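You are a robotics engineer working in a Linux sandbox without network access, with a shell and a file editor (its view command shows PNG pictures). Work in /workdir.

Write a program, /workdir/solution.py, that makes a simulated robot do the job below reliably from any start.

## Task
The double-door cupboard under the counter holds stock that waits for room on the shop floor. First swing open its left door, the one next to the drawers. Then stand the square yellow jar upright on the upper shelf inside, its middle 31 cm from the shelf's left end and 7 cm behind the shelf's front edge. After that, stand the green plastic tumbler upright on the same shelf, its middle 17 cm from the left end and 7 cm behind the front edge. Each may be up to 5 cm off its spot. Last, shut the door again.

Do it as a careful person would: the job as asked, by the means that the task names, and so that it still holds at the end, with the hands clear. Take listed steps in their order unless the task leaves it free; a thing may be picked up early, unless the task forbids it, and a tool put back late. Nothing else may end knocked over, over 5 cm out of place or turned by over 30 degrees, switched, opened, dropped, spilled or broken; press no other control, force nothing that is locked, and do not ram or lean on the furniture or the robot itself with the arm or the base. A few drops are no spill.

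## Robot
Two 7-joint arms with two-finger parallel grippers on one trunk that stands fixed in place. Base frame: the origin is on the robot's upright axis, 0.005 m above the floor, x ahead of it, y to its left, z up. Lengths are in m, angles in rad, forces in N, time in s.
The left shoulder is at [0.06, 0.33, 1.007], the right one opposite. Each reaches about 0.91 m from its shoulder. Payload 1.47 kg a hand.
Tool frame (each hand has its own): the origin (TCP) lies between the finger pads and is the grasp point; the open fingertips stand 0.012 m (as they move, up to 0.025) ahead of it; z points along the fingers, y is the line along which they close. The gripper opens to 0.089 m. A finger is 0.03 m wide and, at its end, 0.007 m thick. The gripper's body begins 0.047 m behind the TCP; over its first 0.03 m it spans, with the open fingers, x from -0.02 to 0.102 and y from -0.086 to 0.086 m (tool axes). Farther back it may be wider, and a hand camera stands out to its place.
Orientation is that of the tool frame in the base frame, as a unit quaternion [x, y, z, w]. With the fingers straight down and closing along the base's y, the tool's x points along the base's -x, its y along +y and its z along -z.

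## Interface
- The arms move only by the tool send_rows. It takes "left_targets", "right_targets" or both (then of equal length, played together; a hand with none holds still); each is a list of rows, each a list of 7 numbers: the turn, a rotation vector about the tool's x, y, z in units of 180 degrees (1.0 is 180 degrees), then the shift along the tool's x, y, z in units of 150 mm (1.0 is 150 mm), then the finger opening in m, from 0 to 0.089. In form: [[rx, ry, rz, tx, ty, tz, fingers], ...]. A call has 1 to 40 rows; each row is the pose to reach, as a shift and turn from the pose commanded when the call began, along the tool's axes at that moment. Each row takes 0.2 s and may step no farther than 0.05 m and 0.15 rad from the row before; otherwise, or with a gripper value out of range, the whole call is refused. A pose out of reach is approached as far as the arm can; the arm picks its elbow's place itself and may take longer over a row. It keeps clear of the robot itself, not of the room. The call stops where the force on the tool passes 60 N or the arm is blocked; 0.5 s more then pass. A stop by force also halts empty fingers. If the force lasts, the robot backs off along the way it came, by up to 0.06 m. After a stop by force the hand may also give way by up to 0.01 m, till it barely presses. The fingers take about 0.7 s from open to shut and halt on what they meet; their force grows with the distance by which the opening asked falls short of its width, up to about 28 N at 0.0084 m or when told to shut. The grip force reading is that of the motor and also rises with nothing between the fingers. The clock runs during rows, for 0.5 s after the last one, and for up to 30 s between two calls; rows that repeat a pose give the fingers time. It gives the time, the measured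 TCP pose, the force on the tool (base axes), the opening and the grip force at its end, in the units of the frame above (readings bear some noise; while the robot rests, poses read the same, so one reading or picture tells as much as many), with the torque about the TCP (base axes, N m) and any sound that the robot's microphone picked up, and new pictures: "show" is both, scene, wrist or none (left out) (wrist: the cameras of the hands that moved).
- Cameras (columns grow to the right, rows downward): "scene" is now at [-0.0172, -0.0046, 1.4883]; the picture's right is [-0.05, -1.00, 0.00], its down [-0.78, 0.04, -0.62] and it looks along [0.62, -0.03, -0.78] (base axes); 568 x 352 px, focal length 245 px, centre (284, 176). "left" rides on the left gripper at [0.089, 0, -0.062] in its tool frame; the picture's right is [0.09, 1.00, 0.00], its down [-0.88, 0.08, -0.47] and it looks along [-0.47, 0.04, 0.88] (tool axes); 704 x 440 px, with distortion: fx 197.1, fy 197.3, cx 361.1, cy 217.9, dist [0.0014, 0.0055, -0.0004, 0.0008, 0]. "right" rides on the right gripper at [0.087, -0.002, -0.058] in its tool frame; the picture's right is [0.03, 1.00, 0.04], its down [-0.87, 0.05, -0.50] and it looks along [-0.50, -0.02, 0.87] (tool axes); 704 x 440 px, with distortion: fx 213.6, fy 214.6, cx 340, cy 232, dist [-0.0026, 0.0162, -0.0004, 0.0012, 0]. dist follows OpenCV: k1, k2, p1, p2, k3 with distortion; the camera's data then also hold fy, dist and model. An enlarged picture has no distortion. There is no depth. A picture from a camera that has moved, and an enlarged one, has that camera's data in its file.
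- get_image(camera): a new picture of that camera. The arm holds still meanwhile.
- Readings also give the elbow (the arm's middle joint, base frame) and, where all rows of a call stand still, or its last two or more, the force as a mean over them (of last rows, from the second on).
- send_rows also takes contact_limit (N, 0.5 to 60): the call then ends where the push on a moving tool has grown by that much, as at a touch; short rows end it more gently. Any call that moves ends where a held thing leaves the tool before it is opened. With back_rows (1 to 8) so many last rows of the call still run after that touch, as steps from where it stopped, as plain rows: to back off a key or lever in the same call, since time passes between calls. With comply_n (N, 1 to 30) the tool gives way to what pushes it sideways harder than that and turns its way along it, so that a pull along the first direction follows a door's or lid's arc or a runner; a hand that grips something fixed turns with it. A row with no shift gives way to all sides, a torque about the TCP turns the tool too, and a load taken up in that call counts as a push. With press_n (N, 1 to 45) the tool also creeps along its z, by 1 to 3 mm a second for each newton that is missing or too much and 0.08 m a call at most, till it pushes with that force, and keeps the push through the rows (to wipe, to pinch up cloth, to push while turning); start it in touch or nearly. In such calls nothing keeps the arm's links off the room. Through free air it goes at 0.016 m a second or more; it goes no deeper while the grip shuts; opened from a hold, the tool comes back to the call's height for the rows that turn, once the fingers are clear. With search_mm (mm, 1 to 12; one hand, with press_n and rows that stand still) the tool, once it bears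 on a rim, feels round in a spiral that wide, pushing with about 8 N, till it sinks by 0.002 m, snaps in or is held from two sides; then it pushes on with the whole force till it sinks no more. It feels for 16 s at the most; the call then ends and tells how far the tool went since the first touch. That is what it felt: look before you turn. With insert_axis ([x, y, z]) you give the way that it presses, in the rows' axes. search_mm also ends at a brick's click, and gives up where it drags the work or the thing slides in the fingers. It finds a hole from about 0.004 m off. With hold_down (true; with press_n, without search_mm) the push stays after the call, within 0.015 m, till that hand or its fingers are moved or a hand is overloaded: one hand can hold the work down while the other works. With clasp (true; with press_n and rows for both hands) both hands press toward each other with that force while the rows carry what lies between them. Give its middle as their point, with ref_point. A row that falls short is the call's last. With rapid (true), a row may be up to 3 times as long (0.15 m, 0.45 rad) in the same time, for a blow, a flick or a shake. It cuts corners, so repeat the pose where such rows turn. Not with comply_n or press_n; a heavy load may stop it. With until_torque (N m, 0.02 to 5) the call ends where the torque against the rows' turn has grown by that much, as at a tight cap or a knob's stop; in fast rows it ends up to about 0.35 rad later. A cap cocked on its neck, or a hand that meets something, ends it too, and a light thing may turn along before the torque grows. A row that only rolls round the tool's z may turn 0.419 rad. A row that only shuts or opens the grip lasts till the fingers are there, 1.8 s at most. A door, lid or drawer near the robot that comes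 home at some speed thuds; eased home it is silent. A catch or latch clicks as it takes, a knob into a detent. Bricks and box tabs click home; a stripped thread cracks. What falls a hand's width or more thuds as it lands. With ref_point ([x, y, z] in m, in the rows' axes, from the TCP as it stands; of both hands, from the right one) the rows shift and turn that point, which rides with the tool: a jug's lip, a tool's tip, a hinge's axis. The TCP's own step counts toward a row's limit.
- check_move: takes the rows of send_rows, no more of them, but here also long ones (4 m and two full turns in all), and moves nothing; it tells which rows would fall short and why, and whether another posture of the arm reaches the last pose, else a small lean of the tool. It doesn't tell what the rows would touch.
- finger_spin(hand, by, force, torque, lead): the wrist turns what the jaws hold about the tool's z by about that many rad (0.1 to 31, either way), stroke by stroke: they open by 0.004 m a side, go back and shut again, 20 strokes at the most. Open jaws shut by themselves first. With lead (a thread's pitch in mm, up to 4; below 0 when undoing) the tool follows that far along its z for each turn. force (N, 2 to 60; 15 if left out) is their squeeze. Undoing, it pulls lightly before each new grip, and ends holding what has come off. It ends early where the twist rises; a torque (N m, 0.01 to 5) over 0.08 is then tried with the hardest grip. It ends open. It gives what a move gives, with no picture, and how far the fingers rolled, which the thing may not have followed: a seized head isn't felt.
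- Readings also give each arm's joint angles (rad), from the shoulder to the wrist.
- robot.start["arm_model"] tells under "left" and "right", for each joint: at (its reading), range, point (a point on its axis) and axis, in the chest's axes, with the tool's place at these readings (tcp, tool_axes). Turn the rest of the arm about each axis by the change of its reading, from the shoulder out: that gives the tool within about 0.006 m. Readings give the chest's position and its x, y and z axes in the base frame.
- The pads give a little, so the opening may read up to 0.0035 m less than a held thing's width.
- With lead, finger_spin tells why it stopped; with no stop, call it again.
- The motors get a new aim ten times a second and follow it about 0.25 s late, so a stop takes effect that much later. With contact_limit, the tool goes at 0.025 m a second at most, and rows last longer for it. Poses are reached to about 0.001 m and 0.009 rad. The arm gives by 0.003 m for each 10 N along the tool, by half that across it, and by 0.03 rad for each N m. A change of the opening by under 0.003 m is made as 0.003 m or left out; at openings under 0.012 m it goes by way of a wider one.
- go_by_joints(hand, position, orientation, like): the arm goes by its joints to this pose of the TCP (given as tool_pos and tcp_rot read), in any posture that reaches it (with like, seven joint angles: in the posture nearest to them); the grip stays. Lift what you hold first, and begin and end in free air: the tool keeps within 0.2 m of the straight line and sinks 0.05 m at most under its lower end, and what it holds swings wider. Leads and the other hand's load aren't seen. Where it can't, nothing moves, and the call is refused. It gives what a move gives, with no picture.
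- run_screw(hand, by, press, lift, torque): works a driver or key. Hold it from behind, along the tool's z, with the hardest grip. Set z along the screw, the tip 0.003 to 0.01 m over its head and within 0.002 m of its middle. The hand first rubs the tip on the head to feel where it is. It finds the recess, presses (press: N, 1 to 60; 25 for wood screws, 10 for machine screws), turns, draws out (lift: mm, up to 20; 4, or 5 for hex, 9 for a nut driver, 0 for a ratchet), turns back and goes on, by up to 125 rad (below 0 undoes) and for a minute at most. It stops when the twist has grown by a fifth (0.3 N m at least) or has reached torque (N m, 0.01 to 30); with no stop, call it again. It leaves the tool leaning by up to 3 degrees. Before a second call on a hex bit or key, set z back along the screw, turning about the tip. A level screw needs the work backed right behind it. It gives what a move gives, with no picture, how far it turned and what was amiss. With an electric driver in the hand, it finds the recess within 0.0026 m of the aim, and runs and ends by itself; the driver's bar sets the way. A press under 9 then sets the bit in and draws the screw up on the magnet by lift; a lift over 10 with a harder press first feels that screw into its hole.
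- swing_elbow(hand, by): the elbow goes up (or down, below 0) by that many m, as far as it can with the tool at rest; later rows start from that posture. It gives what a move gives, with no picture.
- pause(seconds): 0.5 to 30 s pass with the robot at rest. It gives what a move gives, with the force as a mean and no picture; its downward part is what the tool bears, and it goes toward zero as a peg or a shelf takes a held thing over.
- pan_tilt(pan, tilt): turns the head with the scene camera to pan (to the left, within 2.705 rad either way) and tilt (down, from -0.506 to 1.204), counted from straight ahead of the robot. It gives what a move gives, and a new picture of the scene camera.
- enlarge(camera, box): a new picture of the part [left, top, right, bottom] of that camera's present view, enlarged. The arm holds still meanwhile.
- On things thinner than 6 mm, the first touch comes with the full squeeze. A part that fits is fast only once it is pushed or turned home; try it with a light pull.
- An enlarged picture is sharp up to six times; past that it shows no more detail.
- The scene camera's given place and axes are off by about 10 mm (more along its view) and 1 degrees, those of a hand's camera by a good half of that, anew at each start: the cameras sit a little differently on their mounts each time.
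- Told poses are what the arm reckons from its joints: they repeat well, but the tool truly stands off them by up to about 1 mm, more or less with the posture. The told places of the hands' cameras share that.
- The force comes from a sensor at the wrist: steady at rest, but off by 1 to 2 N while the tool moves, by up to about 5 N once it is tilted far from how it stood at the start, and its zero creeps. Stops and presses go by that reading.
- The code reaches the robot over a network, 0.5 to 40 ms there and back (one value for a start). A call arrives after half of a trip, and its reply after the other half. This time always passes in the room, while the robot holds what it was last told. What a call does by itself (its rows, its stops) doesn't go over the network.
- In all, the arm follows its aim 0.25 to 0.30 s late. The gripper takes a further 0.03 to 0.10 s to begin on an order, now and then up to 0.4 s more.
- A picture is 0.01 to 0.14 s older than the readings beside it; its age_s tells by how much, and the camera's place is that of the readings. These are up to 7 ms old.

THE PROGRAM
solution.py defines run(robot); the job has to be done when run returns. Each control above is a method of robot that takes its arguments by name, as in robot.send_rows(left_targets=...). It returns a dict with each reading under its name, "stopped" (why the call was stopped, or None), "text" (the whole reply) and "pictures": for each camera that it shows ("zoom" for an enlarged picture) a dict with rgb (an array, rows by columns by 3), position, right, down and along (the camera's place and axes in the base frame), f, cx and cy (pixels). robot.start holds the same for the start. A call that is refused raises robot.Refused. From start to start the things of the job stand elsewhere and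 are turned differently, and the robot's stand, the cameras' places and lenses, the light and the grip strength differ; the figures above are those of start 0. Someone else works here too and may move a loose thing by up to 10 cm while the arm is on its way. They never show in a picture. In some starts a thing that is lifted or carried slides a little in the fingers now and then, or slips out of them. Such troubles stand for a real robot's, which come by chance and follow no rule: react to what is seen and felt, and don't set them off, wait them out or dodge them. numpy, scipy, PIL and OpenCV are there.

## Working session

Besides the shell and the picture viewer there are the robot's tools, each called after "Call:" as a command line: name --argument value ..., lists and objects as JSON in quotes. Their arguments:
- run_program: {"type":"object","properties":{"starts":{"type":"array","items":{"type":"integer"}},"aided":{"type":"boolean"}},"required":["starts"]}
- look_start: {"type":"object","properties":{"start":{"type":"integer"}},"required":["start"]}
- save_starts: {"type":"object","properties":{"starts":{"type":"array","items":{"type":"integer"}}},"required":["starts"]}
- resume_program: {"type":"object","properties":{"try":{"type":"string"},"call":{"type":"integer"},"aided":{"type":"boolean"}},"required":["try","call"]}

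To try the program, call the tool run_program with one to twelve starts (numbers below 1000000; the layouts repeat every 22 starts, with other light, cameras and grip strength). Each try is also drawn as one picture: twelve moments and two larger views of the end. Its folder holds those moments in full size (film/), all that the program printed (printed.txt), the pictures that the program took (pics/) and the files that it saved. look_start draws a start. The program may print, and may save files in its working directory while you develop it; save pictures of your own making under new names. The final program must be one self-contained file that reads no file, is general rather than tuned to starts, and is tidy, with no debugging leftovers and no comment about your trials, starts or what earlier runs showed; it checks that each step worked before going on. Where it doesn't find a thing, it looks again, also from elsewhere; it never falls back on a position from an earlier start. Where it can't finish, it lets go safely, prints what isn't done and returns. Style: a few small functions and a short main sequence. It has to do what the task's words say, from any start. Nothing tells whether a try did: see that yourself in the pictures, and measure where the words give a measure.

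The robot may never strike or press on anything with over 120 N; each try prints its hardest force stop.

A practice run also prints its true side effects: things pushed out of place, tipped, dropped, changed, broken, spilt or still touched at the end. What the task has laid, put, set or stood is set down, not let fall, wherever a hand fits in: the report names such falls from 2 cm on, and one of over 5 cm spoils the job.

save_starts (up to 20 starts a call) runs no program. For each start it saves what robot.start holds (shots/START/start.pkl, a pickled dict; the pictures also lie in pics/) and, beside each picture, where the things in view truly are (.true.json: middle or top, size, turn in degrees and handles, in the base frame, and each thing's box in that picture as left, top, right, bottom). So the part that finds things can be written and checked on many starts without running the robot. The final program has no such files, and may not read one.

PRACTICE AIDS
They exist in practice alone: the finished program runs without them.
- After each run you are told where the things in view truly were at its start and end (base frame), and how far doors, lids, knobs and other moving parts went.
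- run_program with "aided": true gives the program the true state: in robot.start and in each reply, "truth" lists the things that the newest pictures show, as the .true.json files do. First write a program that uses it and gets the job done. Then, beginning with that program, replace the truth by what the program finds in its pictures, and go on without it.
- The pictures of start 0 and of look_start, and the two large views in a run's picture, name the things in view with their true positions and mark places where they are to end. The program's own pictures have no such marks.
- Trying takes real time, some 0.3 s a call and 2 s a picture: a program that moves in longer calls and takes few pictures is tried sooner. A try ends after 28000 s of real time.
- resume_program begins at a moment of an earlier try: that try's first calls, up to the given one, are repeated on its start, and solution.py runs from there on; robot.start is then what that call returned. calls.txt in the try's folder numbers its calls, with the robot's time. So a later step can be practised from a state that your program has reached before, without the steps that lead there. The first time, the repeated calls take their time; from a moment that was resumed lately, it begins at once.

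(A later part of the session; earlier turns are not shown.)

Call:
look_start --start 4

```text
t: 0.0
left_tool_pos: [0.3201, -0.0058, 1.197]
left_tcp_rot: [0.0, 1.0, 0.0, 0.0]
left_contact_force: [0.0, 0.0, 0.0]
left_ft_torque: [0.0, 0.0, 0.0]
left_opening: 0.0887
left_finger_force: 0.0
left_joint angles: [0.819, -0.087, 0.086, 1.47, 0.007, 1.759, -2.236]
left_elbow: [0.0749, 0.3081, 1.3031]
right_tool_pos: [0.298, -0.443, 1.1991]
right_tcp_rot: [0.0, 1.0, 0.0, 0.0]
right_contact_force: [0.0, 0.0, 0.0]
right_ft_torque: [0.0, 0.0, 0.0]
right_opening: 0.0887
right_finger_force: 0.0
right_joint angles: [-1.134, -0.672, 0.358, 1.885, 0.232, 1.89, 2.367]
right_elbow: [0.0159, -0.1921, 1.267]
chest position: [-0.0, 0.0, 1.007]
chest axes: [[1.0, 0.0002, 0.0], [-0.0002, 1.0, 0.0], [0.0, 0.0, 1.0]]
head pan, tilt: [-0.496, 0.883]
pictures: runs/004_start4/pics/000_scene.png, runs/004_start4/pics/000_right.png, runs/004_start4/pics/000_left.png
```

View /workdir/runs/004_start4/pics/000_right.png

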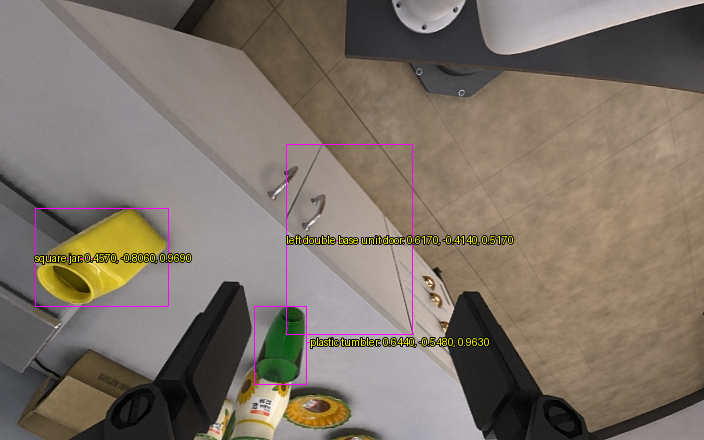

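View /workdir/runs/004_start4/pics/000_left.png

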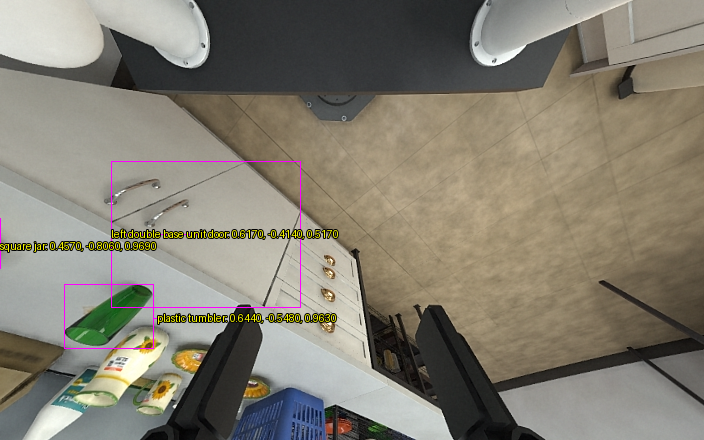

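```bash
cd /workdir && python3 -c "
import pickle,numpy as np
for s in range(22):
    d=pickle.load(open(f'shots/{s}/start.pkl','rb'))
    print(s,d['left_joint angles'],d['right_joint angles'],d['chest position'], d['pictures']['left']['f'], d['pictures']['right']['f'])
"
```

```text
0 [0.92, -0.269, -0.255, 1.686, -0.068, 1.717, -2.477] [1.19, -0.705, -0.428, 1.883, -0.29, 1.904, -2.382] [0.0, -0.0, 1.0071] 197.1 213.6
1 [0.955, -0.319, -0.284, 1.841, -0.089, 1.609, -2.461] [1.108, -0.471, -0.412, 1.838, -0.185, 1.738, -2.435] [-0.0001, 0.0001, 1.0071] 255.5 202.4
2 [0.829, -0.223, -0.166, 1.676, -0.037, 1.688, -2.478] [1.201, -0.656, -0.433, 1.806, -0.278, 1.932, -2.393] [-0.0001, 0.0, 1.0071] 173.5 290.2
3 [0.834, -0.122, 0.054, 1.517, 0.005, 1.747, -2.253] [-0.969, -0.773, 0.464, 2.08, 0.325, 1.768, 2.583] [-0.0001, -0.0002, 1.0069] 280.1 228.7
4 [0.819, -0.087, 0.086, 1.47, 0.007, 1.759, -2.236] [-1.134, -0.672, 0.358, 1.885, 0.232, 1.89, 2.367] [-0.0, 0.0, 1.007] 175.1 247.3
5 [0.412, 0.127, 0.264, 1.421, -0.035, 1.595, -2.47] [1.326, -0.935, -0.7, 2.047, -0.571, 1.848, -2.454] [-0.0, -0.0001, 1.007] 191.4 327.9
6 [0.983, -0.468, -0.335, 2.004, -0.148, 1.585, -2.461] [1.208, -0.546, -0.466, 1.843, -0.241, 1.789, -2.393] [-0.0002, 0.0001, 1.007] 211.2 224.9
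7 [1.121, -0.749, -0.398, 1.962, -0.281, 1.876, -2.407] [0.77, -0.246, -0.108, 1.841, -0.026, 1.546, -2.475] [0.0001, 0.0001, 1.007] 192.4 232.9
8 [0.826, -0.105, 0.073, 1.511, 0.007, 1.735, -2.243] [1.143, -0.859, -0.372, 1.944, -0.307, 2.0, -2.379] [-0.0001, 0.0001, 1.0069] 258.7 182.3
9 [1.169, -0.337, -0.452, 1.6, -0.15, 1.845, -2.443] [1.229, -0.599, -0.471, 1.859, -0.267, 1.819, -2.377] [-0.0001, -0.0001, 1.0069] 163.0 166.7
10 [0.997, -0.485, -0.344, 1.899, -0.159, 1.703, -2.471] [1.234, -0.557, -0.475, 1.81, -0.253, 1.829, -2.384] [-0.0, -0.0, 1.007] 219.3 264.5
11 [0.679, -0.04, 0.08, 1.595, 0.003, 1.588, -2.384] [1.18, -0.71, -0.417, 1.861, -0.286, 1.932, -2.389] [-0.0001, -0.0001, 1.0069] 219.9 222.4
12 [0.651, 0.066, 0.18, 1.449, -0.012, 1.627, -2.313] [-0.965, -0.295, 0.258, 1.758, 0.075, 1.669, 2.431] [-0.0, -0.0001, 1.007] 171.1 198.6
13 [0.744, -0.251, 0.079, 1.714, 0.019, 1.676, -2.318] [1.456, -0.674, -0.813, 1.857, -0.48, 1.763, -2.477] [-0.0001, 0.0001, 1.0071] 266.7 257.6
14 [0.932, -0.419, -0.29, 1.984, -0.117, 1.56, -2.473] [1.234, -0.511, -0.478, 1.742, -0.237, 1.854, -2.398] [0.0, -0.0, 1.0068] 191.2 165.0
15 [0.937, -0.305, -0.278, 1.676, -0.084, 1.759, -2.489] [1.192, -0.508, -0.449, 1.731, -0.227, 1.864, -2.421] [-0.0001, 0.0001, 1.007] 240.6 207.9
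16 [0.897, -0.234, -0.227, 1.658, -0.052, 1.712, -2.471] [1.229, -0.621, -0.473, 1.909, -0.276, 1.791, -2.368] [-0.0, -0.0, 1.007] 192.3 249.1
17 [0.693, -0.086, 0.218, 1.529, 0.019, 1.696, -2.229] [-1.075, -0.864, 0.525, 2.018, 0.414, 1.888, 2.564] [-0.0, -0.0001, 1.0072] 219.5 326.1
18 [1.119, -0.756, -0.41, 2.032, -0.288, 1.812, -2.396] [1.007, -0.295, -0.323, 1.723, -0.094, 1.7, -2.457] [-0.0, 0.0, 1.0071] 234.1 201.7
19 [0.7, -0.243, -0.068, 1.707, -0.016, 1.677, -2.51] [1.122, -0.559, -0.428, 1.969, -0.223, 1.688, -2.414] [-0.0001, -0.0001, 1.0071] 213.0 194.7
20 [-1.038, -0.56, 0.335, 2.002, 0.176, 1.674, 2.407] [0.925, 0.021, 0.07, 1.438, -0.002, 1.682, -2.147] [0.0002, 0.0, 1.007] 172.7 221.8
21 [-1.232, -0.565, 0.721, 1.801, 0.37, 1.773, 2.625] [0.627, -0.072, 0.077, 1.478, 0.005, 1.735, -2.438] [0.0001, 0.0001, 1.007] 206.1 194.4
```

```bash
cd /workdir && cat > dev/base.py <<'E'
import numpy as np, pickle, time, os
from scipy.spatial.transform import Rotation as Rot
np.set_printoptions(precision=4, suppress=True, linewidth=160)

def tool_rot(yaw, pitch, roll=0.0):
    z = np.array([np.cos(yaw)*np.cos(pitch), np.sin(yaw)*np.cos(pitch), -np.sin(pitch)])
    y = np.array([np.sin(yaw), -np.cos(yaw), 0.0])
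    return np.column_stack([np.cross(y, z), y, z]) @ Rot.from_rotvec([0, 0, roll]).as_matrix()

class Kin:
    def __init__(s, start, hand):
        m = start['arm_model'][hand]
        c = np.array(start['chest position'])
        s.at = np.array(m['at']); s.lim = np.array(m['range'])
        s.P = np.array(m['point']) + c; s.A = np.array(m['axis']); s.A /= np.linalg.norm(s.A, axis=1)[:, None]
        s.tcp = np.array(m['tcp']) + c; s.R = np.array(m['tool_axes']).T
    def fk(s, q):
        R = np.eye(3); t = np.zeros(3); P = []; A = []
        for i in range(7):
            P.append(R @ s.P[i] + t); A.append(R @ s.A[i])
            Ri = Rot.from_rotvec(s.A[i]*(q[i]-s.at[i])).as_matrix()
            t = t + R @ (s.P[i] - Ri @ s.P[i]); R = R @ Ri
        return R @ s.tcp + t, R @ s.R, np.array(P), np.array(A)
    def ik(s, p, R, q):
        q = np.array(q, float)
        for _ in range(100):
            pp, RR, P, A = s.fk(q)
            e = np.r_[p-pp, 0.3*Rot.from_matrix(R @ RR.T).as_rotvec()]
            if np.linalg.norm(e) < 1e-4: break
            J = np.vstack([np.cross(A, pp-P).T, 0.3*A.T])
            d = J.T @ np.linalg.solve(J @ J.T + 1e-4*np.eye(6), e)
            q = np.clip(q + d*min(1, 0.3/np.abs(d).max()), s.lim[:, 0], s.lim[:, 1])
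        return q, np.linalg.norm(e)

class Bot:
    def __init__(s, robot):
        s.r = robot; s.last = robot.start; s.n = 0; s.log = []
        s.grip = {h: s.last[h+'_opening'] for h in ('left', 'right')}
    def pose(s, h):
        return np.array(s.last[h+'_tool_pos']), Rot.from_quat(s.last[h+'_tcp_rot']).as_matrix()
    def q(s, h): return np.array(s.last[h+'_joint angles'])
    def note(s, h, tag):
        l = s.last
        print(tag, h, 't', l['t'], 'stop', l['stopped'], 'p', l[h+'_tool_pos'], 'q', l[h+'_joint angles'], 'F', l[h+'_contact_force'], 'o', l[h+'_opening'], l[h+'_finger_force'])
    def path(s, h, poses, grip=None, step=0.03, astep=0.1, **kw):
        if grip is not None: s.grip[h] = grip
        p, R = s.pose(h); pts = []
        for p1, R1 in poses:
            p1 = np.array(p1, float)
            rv = Rot.from_matrix(R.T @ R1).as_rotvec()
            n = max(1, int(np.ceil(max(np.linalg.norm(p1-p)/step, np.linalg.norm(rv)/astep))))
            pts += [(p+(p1-p)*k/n, R @ Rot.from_rotvec(rv*k/n).as_matrix()) for k in range(1, n+1)]
            p, R = p1, R1
        for i in range(0, len(pts), 40):
            p0, R0 = s.pose(h); q0 = s.q(h)
            rows = [[*(Rot.from_matrix(R0.T @ R).as_rotvec()/np.pi), *(R0.T @ (p-p0)/0.15), min(s.grip[h], 0.089)] for p, R in pts[i:i+40]]
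            s.last = s.r.send_rows(**{h+'_targets': [[float(v) for v in r] for r in rows]}, **kw)
            s.note(h, 'rows')
            s.log.append((h, q0, pts[i:i+40], s.q(h), s.last['stopped']))
            if s.last['stopped']: break
        return s.last
    def joints(s, h, p, R, like):
        s.last = s.r.go_by_joints(hand=h, position=[float(v) for v in p], orientation=Rot.from_matrix(R).as_quat().tolist(), like=[float(v) for v in like])
        s.note(h, 'joints'); print('   like', np.array(like))
    def pic(s, cam, tag=''):
        r = s.r.get_image(camera=cam); s.n += 1
        pickle.dump({**s.last, **r}, open(f'v{s.n:02d}_{cam}{tag}.pkl', 'wb'))
        return r
    def zoom(s, cam, box, tag=''):
        r = s.r.enlarge(camera=cam, box=box); s.n += 1
        pickle.dump({**s.last, **r}, open(f'v{s.n:02d}_zoom{tag}.pkl', 'wb'))
        return r
E
cat > dev/ex1.py <<'E'

def run(robot):
    print(os.getcwd(), robot.start['truth'])
    b = Bot(robot); K = {h: Kin(robot.start, h) for h in ('left', 'right')}
    jar = np.array([0.698, -0.315, 0.954]); tum = np.array([0.695, 0.005, 0.948])
    for h, p in (('right', [0.5, -0.315, 1.1]), ('left', [0.45, 0.45, 1.15])):
        R = tool_rot(0, 0.5)
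        q, e = K[h].ik(np.array(p), R, [0, -0.5, 0, 1.0, 0, 0.5, 0])
        t = time.time()
        try: b.joints(h, p, R, q)
        except robot.Refused as x: print('refused', x)
        print(time.time()-t, b.last['text'])
    r = b.pic('scene'); print(r.keys(), r['text']); b.pic('left'); b.pic('right')
    h = 'right'
    b.path(h, [(jar+[-0.12, 0, 0.03], tool_rot(0, 0.3))]); b.pic(h); b.pic('scene')
    b.path(h, [(jar+[-0.13, 0, 0.0], tool_rot(0, 0.0))]); b.pic(h)
    r = b.zoom(h, [250, 130, 450, 330]); print(r['text'], {k: (v if k != 'rgb' else v.shape) for k, v in r['pictures']['zoom'].items()})
    b.pic('left')
    b.path(h, [(tum+[-0.13, 0, 0.0], tool_rot(0, 0.0))]); b.pic(h); b.zoom(h, [250, 130, 450, 330])
    b.pic('scene'); b.pic('left')
    b.path(h, [([0.48, -0.22, 0.9], tool_rot(0.2, 0.6)), ([0.48, -0.22, 0.76], tool_rot(0.0, 0.5))]); b.pic(h); b.pic('scene'); b.pic('left')
    r = robot.check_move(right_targets=[[0, 0, 0, 0, 0, 4.0, 0.089]]); print(r)
    pickle.dump(b.log, open('log.pkl', 'wb'))
E
cat dev/base.py dev/ex1.py > solution.py
```

```text
(no output)
```

Call:
run_program --starts '[0]' --aided true

```text
start 0: the program ran to its end; ended at 16 s after 22 calls; force stops 0; side effects: none; picture: runs/005_start0/film.png
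truly, at the start (base frame, m): left double base unit door middle [0.615, -0.09, 0.506], turned to 0.0 degrees (shut 0.0, open 108.0); square jar middle [0.698, -0.315, 0.954], turned -97.0 degrees; plastic tumbler middle [0.695, 0.005, 0.948], turned -4.0 degrees
truly, at the end (base frame, m): left double base unit door middle [0.615, -0.09, 0.506], turned to 0.0 degrees (shut 0.0, open 108.0); square jar middle [0.698, -0.315, 0.954], turned -97.0 degrees; plastic tumbler middle [0.695, 0.005, 0.948], turned -4.0 degrees; right double base unit door middle [0.586, -0.537, 0.506], turned to 0.0 degrees (shut 0.0, open 108.0)
truly, parts that move: left double base unit door turns from 0 (shut) to 108 (open) degrees: 0 at the start, 0 to 0 on the way, 0 at the end; right double base unit door turns from 0 (shut) to 108 (open) degrees: 0 at the start, 0 to 0 on the way, 0 at the end
0.3152, 1.0999]
right_tcp_rot: [0.86, 0.0, 0.511, -0.001]
right_contact_force: [-1.3, -2.8, 1.0]
right_ft_torque: [0.24, 0.07, 0.36]
right_opening: 0.0889
right_finger_force: 0.0
right_joint angles: [-0.03, -0.684, 0.094, 2.812, 0.105, -0.058, -0.031]
right_elbow: [-0.0851, -0.3211, 1.267]
chest position: [0.0, -0.0, 1.0071]
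chest axes: [[1.0, 0.0001, 0.0], [-0.0001, 1.0, 0.0], [0.0, 0.0, 1.0]]
head pan, tilt: [-0.054, 0.899]
dict_keys(['stopped', 'text', 'taken', 'truth', 'pictures']) taken
rows right t 8.3 stop None p [0.5777, -0.3153, 0.9838] q [-0.136, 0.127, 0.206, 2.73, 0.084, -0.983, -0.051] F [-1.6, -3.1, 1.2] o 0.0889 0.1
rows right t 9.7 stop None p [0.568, -0.3146, 0.9543] q [-0.106, 0.581, 0.175, 2.621, 0.042, -1.628, -0.091] F [-2.3, -2.8, 2.0] o 0.0889 0.1
2.22 times; it has an f, cx and cy of its own {'position': array([ 0.5098, -0.3139,  1.0425]), 'right': array([ 0.043 , -0.9988,  0.0266]), 'down': array([-0.4986, -0.0445, -0.8656]), 'along': array([ 0.8657,  0.0241, -0.4999]), 'f': 474.2, 'cx': 330.1, 'cy': 224.9, 'age_s': 0.121, 'rgb': (442, 704, 3)}
rows right t 12.5 stop None p [0.565, 0.0048, 0.9475] q [0.665, 0.859, 0.332, 1.939, 0.855, -1.52, -0.44] F [-2.2, -2.8, 1.4] o 0.0889 0.2
rows right t 15.9 stop None p [0.4804, -0.2202, 0.7608] q [0.222, 0.897, 0.257, 2.663, 0.428, -1.52, -0.026] F [-1.3, -2.7, 0.9] o 0.0889 0.0
{'stopped': None, 'text': 'right hand would fall short: row 1 (row 1: joint 2 at its end (1 is at the shoulder); short by 0.208 m and 0.0 rad; no clear posture reaches the last pose from here)', 'right hand would fall short': 'row 1 (row 1: joint 2 at its end (1 is at the shoulder); short by 0.208 m and 0.0 rad; no clear posture reaches the last pose from here)', 'truth': [{'name': 'left double base unit door', 'centre': [0.615, -0.09, 0.506], 'handles': [[0.555, -0.264, 0.742]], 'moves': 'turns', 'axis': [0.0, 0.0, -1.0], 'pivot': [0.621, 0.135, 0.505], 'now': 0.0, 'shut_open': [0.0, 108.0]}, {'name': 'square jar', 'centre': [0.698, -0.315, 0.954], 'size': [0.084, 0.084, 0.118], 'yaw': -97.0, 'tilt': 0, 'foot_top_z': [0.895, 1.013]}, {'name': 'plastic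 tumbler', 'centre': [0.695, 0.005, 0.948], 'size': [0.077, 0.073, 0.105], 'yaw': -4.0, 'tilt': 0, 'foot_top_z': [0.895, 1.0]}, {'name': 'right double base unit door', 'centre': [0.586, -0.537, 0.506], 'handles': [[0.549, -0.357, 0.742]], 'moves': 'turns', 'axis': [0.0, 0.0, 1.0], 'pivot': [0.562, -0.76, 0.505], 'now': 0.0, 'shut_open': [0.0, 108.0]}], 'pictures': {}}
```

```bash
cd /workdir/runs/005_start0 && ls . pics && grep -v "^left_\|^right_\|^chest\|^head" printed.txt | cut -c1-260 | head -12; cat calls.txt | cut -c1-150 | head -5
```

```text
.:
calls.txt
film
film.png
log.pkl
pics
printed.txt
solution.py
v01_scene.pkl
v02_left.pkl
v03_right.pkl
v04_right.pkl
v05_scene.pkl
v06_right.pkl
v07_zoom.pkl
v08_left.pkl
v09_right.pkl
v10_zoom.pkl
v11_scene.pkl
v12_left.pkl
v13_right.pkl
v14_scene.pkl
v15_left.pkl

pics:
000_left.json
000_left.png
000_right.json
000_right.png
000_scene.json
000_scene.png
004_scene.json
004_scene.png
005_left.json
005_left.png
006_right.json
006_right.png
008_right.json
008_right.png
009_scene.json
009_scene.png
011_right.json
011_right.png
012_zoom.json
012_zoom.png
013_left.json
013_left.png
015_right.json
015_right.png
016_zoom.json
016_zoom.png
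017_scene.json
017_scene.png
018_left.json
018_left.png
020_right.json
020_right.png
021_scene.json
021_scene.png
022_left.json
022_left.png
/workdir/runs/005_start0 [{'name': 'left double base unit door', 'centre': [0.615, -0.09, 0.506], 'handles': [[0.555, -0.264, 0.742]], 'moves': 'turns', 'axis': [0.0, 0.0, -1.0], 'pivot': [0.621, 0.135, 0.505], 'now': 0.0, 'shut_open': [0.0, 108.0]}, {'name': 
joints right t 3.5 stop None p [0.4998, -0.3155, 1.0997] q [-0.03, -0.684, 0.093, 2.813, 0.106, -0.059, -0.03] F [-1.4, -2.9, 0.9] o 0.0889 0.0
   like [-0.0309 -0.6846  0.0726  2.8122  0.0068 -0.0577  0.0457]
2.7066876888275146 t: 3.5
joints left t 6.7 stop None p [0.4494, 0.4504, 1.1501] q [0.087, -0.951, -0.431, 2.733, -0.086, 0.267, -0.304] F [-0.3, -0.3, -1.2] o 0.0889 0.2
   like [ 0.0922 -0.9506 -0.4354  2.7319 -0.0889  0.2694 -0.3023]
2.4372074604034424 t: 6.7
dict_keys(['stopped', 'text', 'taken', 'truth', 'pictures']) taken
rows right t 8.3 stop None p [0.5777, -0.3153, 0.9838] q [-0.136, 0.127, 0.206, 2.73, 0.084, -0.983, -0.051] F [-1.6, -3.1, 1.2] o 0.0889 0.1
rows right t 9.7 stop None p [0.568, -0.3146, 0.9543] q [-0.106, 0.581, 0.175, 2.621, 0.042, -1.628, -0.091] F [-2.3, -2.8, 2.0] o 0.0889 0.1
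2.22 times; it has an f, cx and cy of its own {'position': array([ 0.5098, -0.3139,  1.0425]), 'right': array([ 0.043 , -0.9988,  0.0266]), 'down': array([-0.4986, -0.0445, -0.8656]), 'along': array([ 0.8657,  0.0241, -0.4999]), 'f': 474.2, 'cx': 330.1, 'cy': 
rows right t 12.5 stop None p [0.565, 0.0048, 0.9475] q [0.665, 0.859, 0.332, 1.939, 0.855, -1.52, -0.44] F [-2.2, -2.8, 1.4] o 0.0889 0.2
1 3.5 s go_by_joints
2 6.7 s go_by_joints
3 6.7 s get_image
4 6.7 s get_image
5 6.7 s get_image
```

View /workdir/runs/005_start0/film.png

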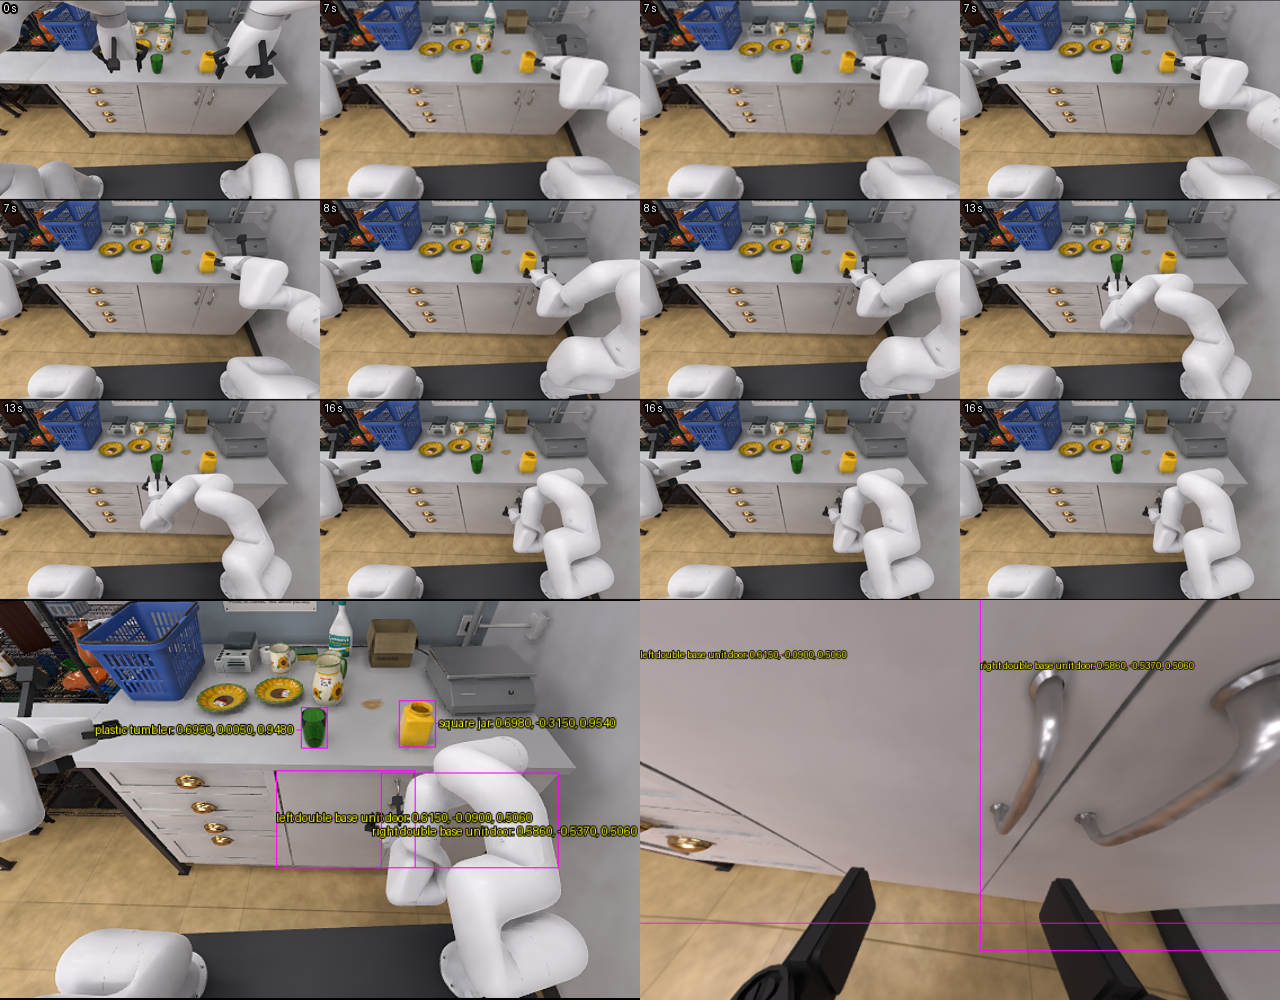

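```bash
cd /workdir && cat > dev/mont.py <<'E'
import sys,numpy as np
from PIL import Image
# mont.py out cols width files...
out,cols,w=sys.argv[1],int(sys.argv[2]),int(sys.argv[3])
ims=[Image.open(f).convert('RGB') for f in sys.argv[4:]]
h=max(int(i.height*w/i.width) for i in ims)
M=Image.new('RGB',(w*cols,h*((len(ims)+cols-1)//cols)))
for k,i in enumerate(ims): M.paste(i.resize((w,int(i.height*w/i.width)),Image.LANCZOS),(k%cols*w,k//cols*h))
M.save(out)
E
cd runs/005_start0/pics && python3 /workdir/dev/mont.py /workdir/dev/m.png 2 704 008_right.png 011_right.png 015_right.png 022_left.png
```

```text
(no output)
```

View /workdir/dev/m.png

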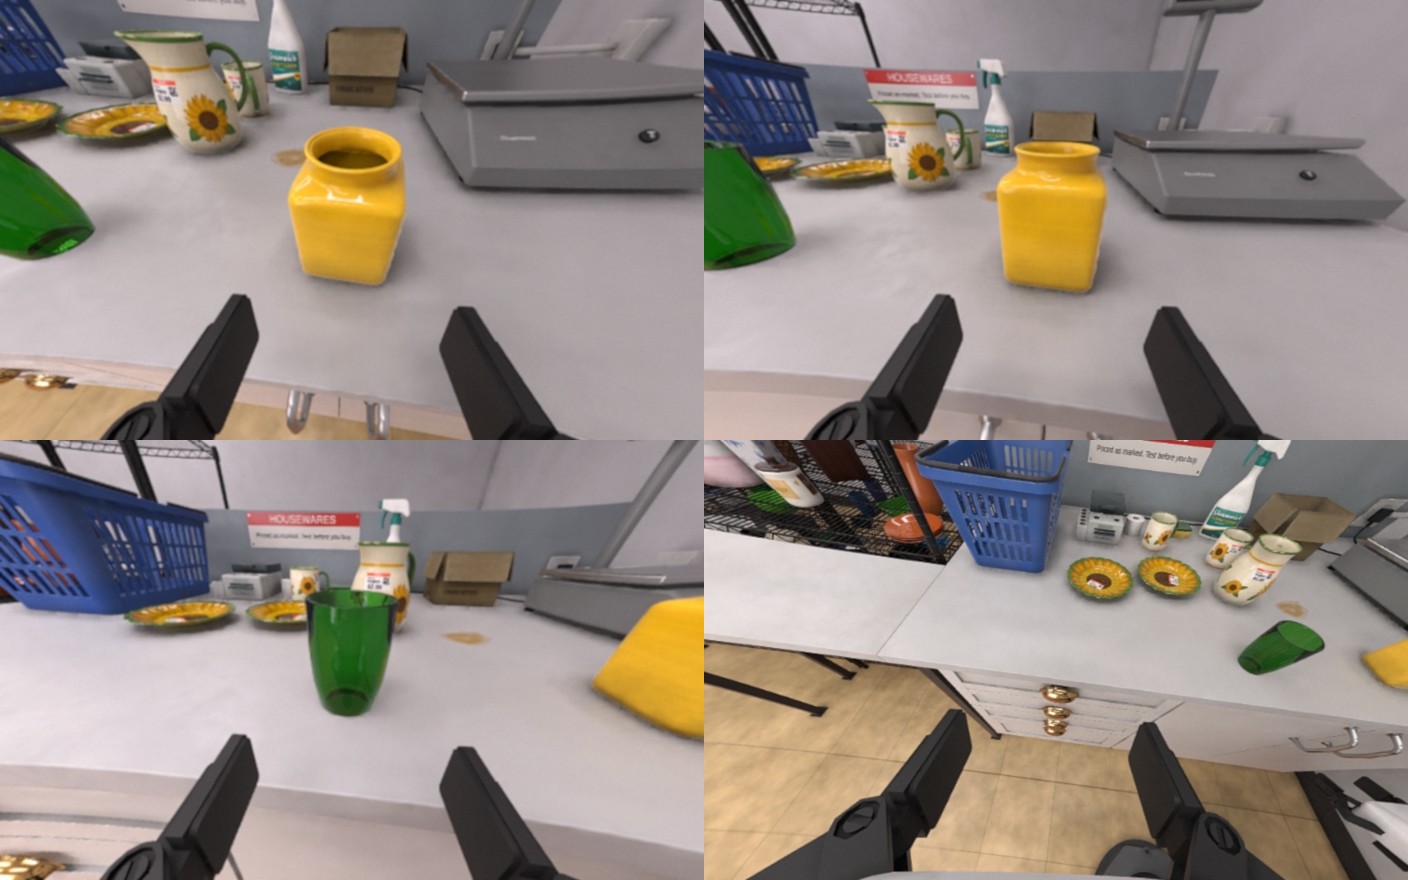

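```bash
cd /workdir && cat > dev/vis.py <<'E'
import numpy as np, cv2, pickle, json
from PIL import Image
def project(pic,P):
    d=np.asarray(P,float)-pic['position']; z=d@pic['along']; z=np.where(z<1e-3,1e-3,z)
    x=d@pic['right']/z; y=d@pic['down']/z
    k1,k2,p1,p2,k3=pic.get('dist',np.zeros(5)); r2=np.minimum(x*x+y*y,9); g=1+r2*(k1+r2*(k2+r2*k3))
    return np.stack([pic['f']*(x*g+2*p1*x*y+p2*(r2+2*x*x))+pic['cx'],pic.get('fy',pic['f'])*(y*g+p1*(r2+2*y*y)+2*p2*x*y)+pic['cy']],-1)
def rect(pic,o,e1,e2,a,b,res,grid):
    A=np.arange(a[0],a[1],res);B=np.arange(b[1],b[0],-res)
    P=np.array(o)+A[None,:,None]*np.array(e1)+B[:,None,None]*np.array(e2)
    uv=project(pic,P).astype(np.float32)-0.5
    im=cv2.remap(pic['rgb'],uv[...,0],uv[...,1],cv2.INTER_CUBIC)
    ov=im.copy()
    for v in np.arange(np.ceil(a[0]/grid),a[1]/grid):
        c=int(round((v*grid-a[0])/res)); cv2.line(ov,(c,0),(c,9999),(255,0,0),1)
    for v in np.arange(np.ceil(b[0]/grid),b[1]/grid):
        c=int(round((b[1]-v*grid)/res)); cv2.line(ov,(0,c),(9999,c),(255,0,0),1)
    im=cv2.addWeighted(im,.7,ov,.3,0)
    for v in np.arange(np.ceil(a[0]/grid),a[1]/grid): cv2.putText(im,'%g'%round(v*grid*100,1),(int((v*grid-a[0])/res)+1,10),0,.35,(0,0,255))
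    for v in np.arange(np.ceil(b[0]/grid),b[1]/grid): cv2.putText(im,'%g'%round(v*grid*100,1),(0,int((b[1]-v*grid)/res)-1),0,.35,(0,0,255))
    return im
def load(f,c=None):
    if f.endswith('.png'):
        p={k:(np.array(v) if isinstance(v,list) else v) for k,v in json.load(open(f[:-4]+'.json')).items()}; p['rgb']=np.array(Image.open(f).convert('RGB')); return p
    d=pickle.load(open(f,'rb'))['pictures']; return d[c] if c else list(d.values())[0]
def save(ims,f='/workdir/dev/m.png',cols=99):
    rows=[ims[i:i+cols] for i in range(0,len(ims),cols)]
    W=max(sum(i.shape[1] for i in r) for r in rows);H=sum(max(i.shape[0] for i in r) for r in rows)
    M=np.zeros((H,W,3),np.uint8);y=0
    for r in rows:
        x=0
        for i in r: M[y:y+i.shape[0],x:x+i.shape[1]]=i if i.ndim==3 else i[...,None];x+=i.shape[1]
        y+=max(i.shape[0] for i in r)
    Image.fromarray(M).save(f)
def truth(s):
    T={}
    for c in ['scene','left','right']:
        for t in json.load(open(f'/workdir/shots/{s}/pics/000_{c}.true.json'))['things']: T[t['name']]=t
    return T
def cupframe(T):
    d=T['left double base unit door']; p=np.array(d['pivot']); h=np.array(d['handles'][0])-p
    yaw=np.arctan2(h[1],h[0])+np.pi/2+np.radians(5.62)
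    return np.array([p[0],p[1],p[2]+0.3905]),yaw
E
cd dev && python3 -c "
from vis import *
D='../runs/005_start0/pics/'
o,yaw=cupframe(truth(0)); print(o,np.degrees(yaw),np.degrees(np.arctan2(-.059,.895)))
n=np.array([np.cos(yaw),np.sin(yaw),0]);r=np.array([n[1],-n[0],0]);z=[0,0,1]
a=rect(load(D+'012_zoom.png'),[.698,-.315,.895],[0,-1,0],z,(-.06,.06),(-.03,.14),.0003,.01)
b=rect(load(D+'016_zoom.png'),[.695,.005,.895],[0,-1,0],z,(-.06,.06),(-.03,.14),.0003,.01)
c=rect(load(D+'020_right.png'),o+.4025*r,n,z,(-.06,.02),(-.24,-.07),.0003,.01)
d=rect(load(D+'004_scene.png'),o,r,z,(-.6,1.2),(-.92,.05),.0025,.1)
e=rect(load(D+'021_scene.png'),o,r,n,(-.6,1.2),(-.2,.7),.0025,.1)
f=rect(load('../shots/4/start.pkl','left'),[0,0,.74],[0,-1,0],[1,0,0],(-.6,.6),(-.1,.4),.0017,.05)
g=rect(load(D+'000_right.png'),o*[1,1,0]-[0,0,.005],r,n,(0,1.3),(-.8,.2),.002,.1)
save([a,b,c,g,d,e,f],cols=4)
"
```

```text
[0.621  0.135  0.8955] -3.772449340818917 -3.7715831634146024
```

View /workdir/dev/m.png

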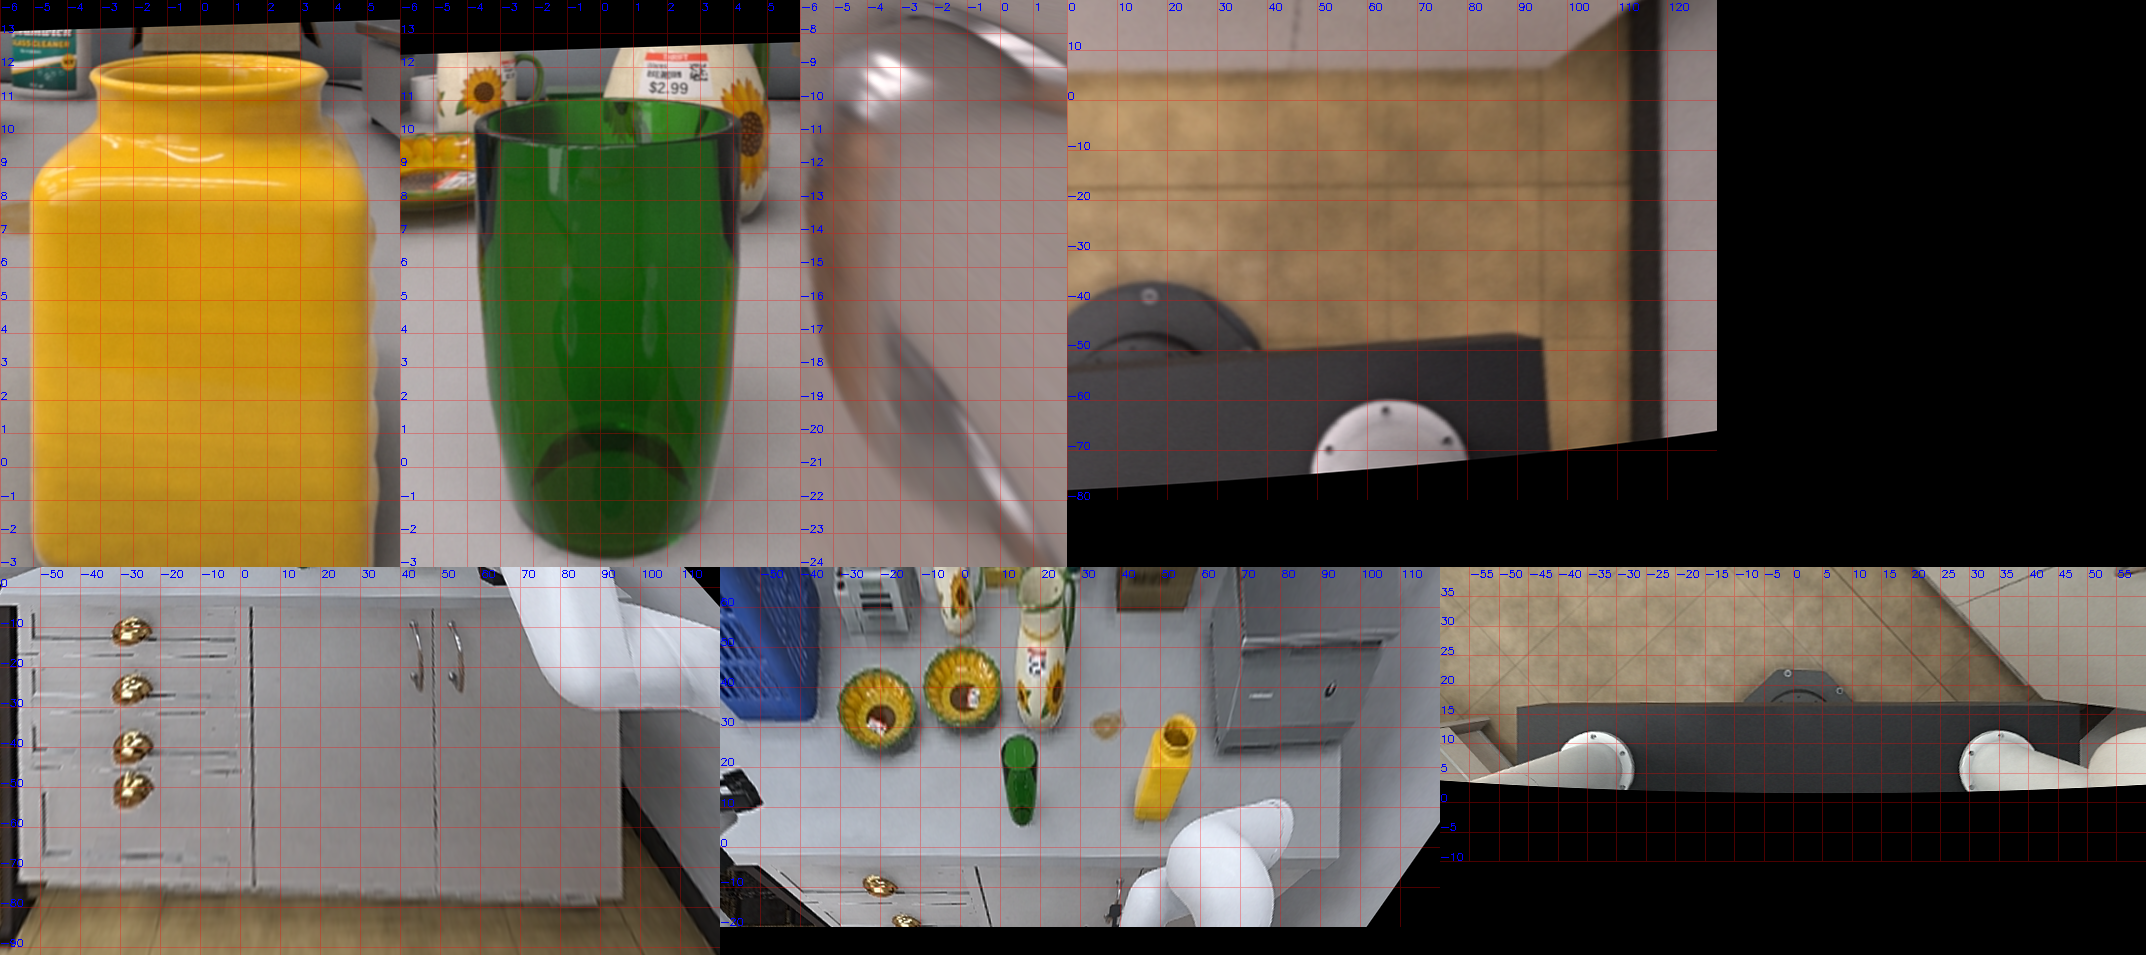

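Call:
save_starts --starts '[22,23,24,25,26,27,28,29,30,31,32,33,34,35,36,37,38,39,40,44]'

```text
shots/22: start.pkl, pics/000_scene.true.json, pics/000_right.true.json, pics/000_left.true.json
shots/23: start.pkl, pics/000_scene.true.json, pics/000_right.true.json, pics/000_left.true.json
shots/24: start.pkl, pics/000_scene.true.json, pics/000_right.true.json, pics/000_left.true.json
shots/25: start.pkl, pics/000_scene.true.json, pics/000_right.true.json, pics/000_left.true.json
shots/26: start.pkl, pics/000_scene.true.json, pics/000_right.true.json, pics/000_left.true.json
shots/27: start.pkl, pics/000_scene.true.json, pics/000_right.true.json, pics/000_left.true.json
shots/28: start.pkl, pics/000_scene.true.json, pics/000_right.true.json, pics/000_left.true.json
shots/29: start.pkl, pics/000_scene.true.json, pics/000_right.true.json, pics/000_left.true.json
shots/30: start.pkl, pics/000_scene.true.json, pics/000_right.true.json, pics/000_left.true.json
shots/31: start.pkl, pics/000_scene.true.json, pics/000_right.true.json, pics/000_left.true.json
shots/32: start.pkl, pics/000_scene.true.json, pics/000_right.true.json, pics/000_left.true.json
shots/33: start.pkl, pics/000_scene.true.json, pics/000_right.true.json, pics/000_left.true.json
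shots/34: start.pkl, pics/000_scene.true.json, pics/000_right.true.json, pics/000_left.true.json
shots/35: start.pkl, pics/000_scene.true.json, pics/000_right.true.json, pics/000_left.true.json
shots/36: start.pkl, pics/000_scene.true.json, pics/000_right.true.json, pics/000_left.true.json
shots/37: start.pkl, pics/000_scene.true.json, pics/000_right.true.json, pics/000_left.true.json
shots/38: start.pkl, pics/000_scene.true.json, pics/000_right.true.json, pics/000_left.true.json
shots/39: start.pkl, pics/000_scene.true.json, pics/000_right.true.json, pics/000_left.true.json
shots/40: start.pkl, pics/000_scene.true.json, pics/000_right.true.json, pics/000_left.true.json
shots/44: start.pkl, pics/000_scene.true.json, pics/000_right.true.json, pics/000_left.true.json
```

```bash
cd /workdir/dev && python3 -c "
from vis import *
from base import *
for s in [0,22,44,1,23,7,29,18,40]:
    T=truth(s); o,y=cupframe(T); print(s,o,round(np.degrees(y),1),[(t['centre'][:2],t['size'],t['yaw']) for k,t in T.items() if 'unit' not in k])
print([truth(s)['left double base unit door']['now'] for s in range(22,41)])
st=pickle.load(open('../shots/0/start.pkl','rb'))
K=Kin(st,'right')
for h in ('left','right'): print(*Kin(st,h).fk([0,0,0,np.pi,0,0,0]),sep='\n')
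for h,q,pts,q1,_ in pickle.load(open('../runs/005_start0/log.pkl','rb')):
    for p,R in pts: q,e=K.ik(p,R,q)
    print(q,q1)
"
```

```text
0 [0.621  0.135  0.8955] -3.8 [([0.698, -0.315], [0.084, 0.084, 0.118], -97.0), ([0.695, 0.005], [0.077, 0.073, 0.105], -4.0)]
22 [0.621  0.135  0.8955] -3.8 [([0.698, -0.315], [0.084, 0.084, 0.118], -97.0), ([0.695, 0.005], [0.077, 0.073, 0.105], -4.0)]
44 [0.621  0.135  0.8955] -3.8 [([0.698, -0.315], [0.084, 0.084, 0.118], -97.0), ([0.695, 0.005], [0.077, 0.073, 0.105], -4.0)]
1 [0.697  0.118  0.9055] -38.7 [([0.673, -0.348], [0.082, 0.082, 0.117], -33.0), ([0.706, -0.002], [0.077, 0.074, 0.117], -82.0)]
23 [0.697  0.118  0.9055] -38.7 [([0.673, -0.348], [0.082, 0.082, 0.117], -33.0), ([0.706, -0.002], [0.077, 0.074, 0.117], -82.0)]
7 [0.659  0.407  0.8995] -1.3 [([0.843, -0.2], [0.084, 0.084, 0.114], -96.0), ([0.673, 0.318], [0.075, 0.071, 0.117], 32.0)]
29 [0.659  0.407  0.8995] -1.3 [([0.843, -0.2], [0.084, 0.084, 0.114], -96.0), ([0.673, 0.318], [0.075, 0.071, 0.117], 32.0)]
18 [0.586  0.385  0.9025] -3.9 [([0.714, -0.235], [0.082, 0.082, 0.121], 165.0), ([0.785, 0.022], [0.076, 0.072, 0.118], 86.0)]
40 [0.586  0.385  0.9025] -3.9 [([0.714, -0.235], [0.082, 0.082, 0.121], 165.0), ([0.785, 0.022], [0.076, 0.072, 0.118], 86.0)]
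[0.0, 0.0, 0.0, 0.0, 0.0, 0.0, 0.0, 0.0, 0.0, 0.0, 0.0, 0.0, 0.0, 0.0, 0.0, 0.0, 0.0, 0.0, 0.0]
[0.266  0.33   0.7109]
[[ 1.     -0.0001  0.    ]
 [-0.0001 -1.     -0.    ]
 [ 0.      0.     -1.    ]]
[[0.06   0.33   1.0071]
 [0.06   0.33   1.0071]
 [0.06   0.33   1.3001]
 [0.1125 0.33   1.3001]
 [0.19   0.33   0.9576]
 [0.19   0.33   0.9576]
 [0.266  0.33   0.8607]]
[[ 0.      0.     -1.    ]
 [-0.      1.      0.    ]
 [ 0.0001  0.     -1.    ]
 [ 0.0001  1.      0.    ]
 [ 0.     -0.      1.    ]
 [ 0.      1.      0.    ]
 [-0.      0.      1.    ]]
[ 0.2659 -0.3298  0.7109]
[[ 1.      0.0001 -0.0002]
 [ 0.0001 -1.      0.    ]
 [-0.0002 -0.     -1.    ]]
[[ 0.06   -0.33    1.0071]
 [ 0.06   -0.33    1.0071]
 [ 0.06   -0.33    1.3   ]
 [ 0.1125 -0.33    1.3001]
 [ 0.1899 -0.33    0.9576]
 [ 0.1899 -0.33    0.9576]
 [ 0.266  -0.33    0.8607]]
[[ 0.      0.      1.    ]
 [-0.      1.      0.    ]
 [ 0.0001  0.      1.    ]
 [-0.0001  1.      0.    ]
 [-0.0001  0.     -1.    ]
 [-0.0002  1.     -0.    ]
 [-0.0002  0.     -1.    ]]
[-0.0278  0.1283  0.0954  2.7275  0.0811 -0.9863 -0.0367] [-0.136  0.127  0.206  2.73   0.084 -0.983 -0.051]
[-0.1132  0.5844  0.1786  2.6209  0.0363 -1.6309 -0.0961] [-0.106  0.581  0.175  2.621  0.042 -1.628 -0.091]
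[ 0.5266  0.9082  0.503   1.9233  0.7713 -1.5964 -0.5337] [ 0.665  0.859  0.332  1.939  0.855 -1.52  -0.44 ]
[ 0.1945  0.905   0.2861  2.6597  0.4333 -1.5267 -0.0468] [ 0.222  0.897  0.257  2.663  0.428 -1.52  -0.026]
```

```bash
cd /workdir && cat > dev/ex2.py <<'E'

def run(robot):
    b = Bot(robot); K = {h: Kin(robot.start, h) for h in ('left', 'right')}
    def goq(h, q):
        p, R = K[h].fk(q)[:2]
        t = time.time()
        try: b.joints(h, p, R, q)
        except robot.Refused as x: print('refused', x)
        print('   real', time.time()-t)
    def go(h, p, R, seed): goq(h, K[h].ik(np.array(p), R, seed)[0])
    d = [t for t in robot.start['truth'] if 'left double' in t['name']][0]
    p = np.array(d['pivot']); hh = np.array(d['handles'][0])-p
    yaw = np.arctan2(hh[1], hh[0])+np.pi/2+np.radians(5.62); o = p+[0, 0, .3905]
    def W(r, n, z, a=0):
        y = yaw-a
        return o+np.array([np.sin(y)*r+np.cos(y)*n, -np.cos(y)*r+np.sin(y)*n, z])
    goq('right', [0, -0.6, 0, 2.17, 0, 1.571, 0])
    go('left', [0.25, 0.1, 1.15], tool_rot(-1.571, -0.3), [-0.5, -0.5, 0, 2.5, 1.5, 1.0, 0])
    b.pic('left')
    robot.pan_tilt(pan=-1.1, tilt=0.7); b.pic('scene')
    goq('right', [0.9, -0.3, 0, 2.5, 0, 0.6, 0])
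    b.pic('left'); robot.pan_tilt(pan=-0.7, tilt=0.8); b.pic('scene')
    goq('left', [-0.3, -0.95, -0.43, 2.73, -0.09, 0.27, -0.3])
    robot.pan_tilt(pan=0, tilt=0.9)
    h = 'right'
    go(h, W(.402, -.14, -.153), tool_rot(yaw+.3, .5), [0.222, 0.897, 0.257, 2.663, 0.428, -1.52, -0.026])
    b.pic(h)
    q = b.q(h)
    goq(h, q+[0.1, 0, 0, 0, 0, 0, 0]); goq(h, q+[0.3, 0, -0.2, 0, 0, 0, 0]); b.pic(h); goq(h, q)
    b.path(h, [(W(.402, -.042, -.153), tool_rot(yaw+.2, .45))], grip=0.06, contact_limit=10)
    b.pic(h)
    b.path(h, [b.pose(h)], grip=0.0); print(b.last['text'][-200:])
    b.pic(h)
    for a in (0.01, 0.02, 0.05, 0.1, 0.2, 0.3):
        b.path(h, [(W(.402, -.042, -.153, a), tool_rot(yaw+.2+a, .45+a*.5))], step=0.01)
        print([t.get('now') for t in b.last['truth']], [k for k in b.last if 'left' not in k and 'right' not in k], b.last.get('sound'))
    b.path(h, [b.pose(h)], grip=0.05)
    b.pic('scene')
    r = robot.pause(seconds=3); print([t.get('now') for t in r['truth']])
E
cat dev/base.py dev/ex2.py > solution.py
```

```text
(no output)
```

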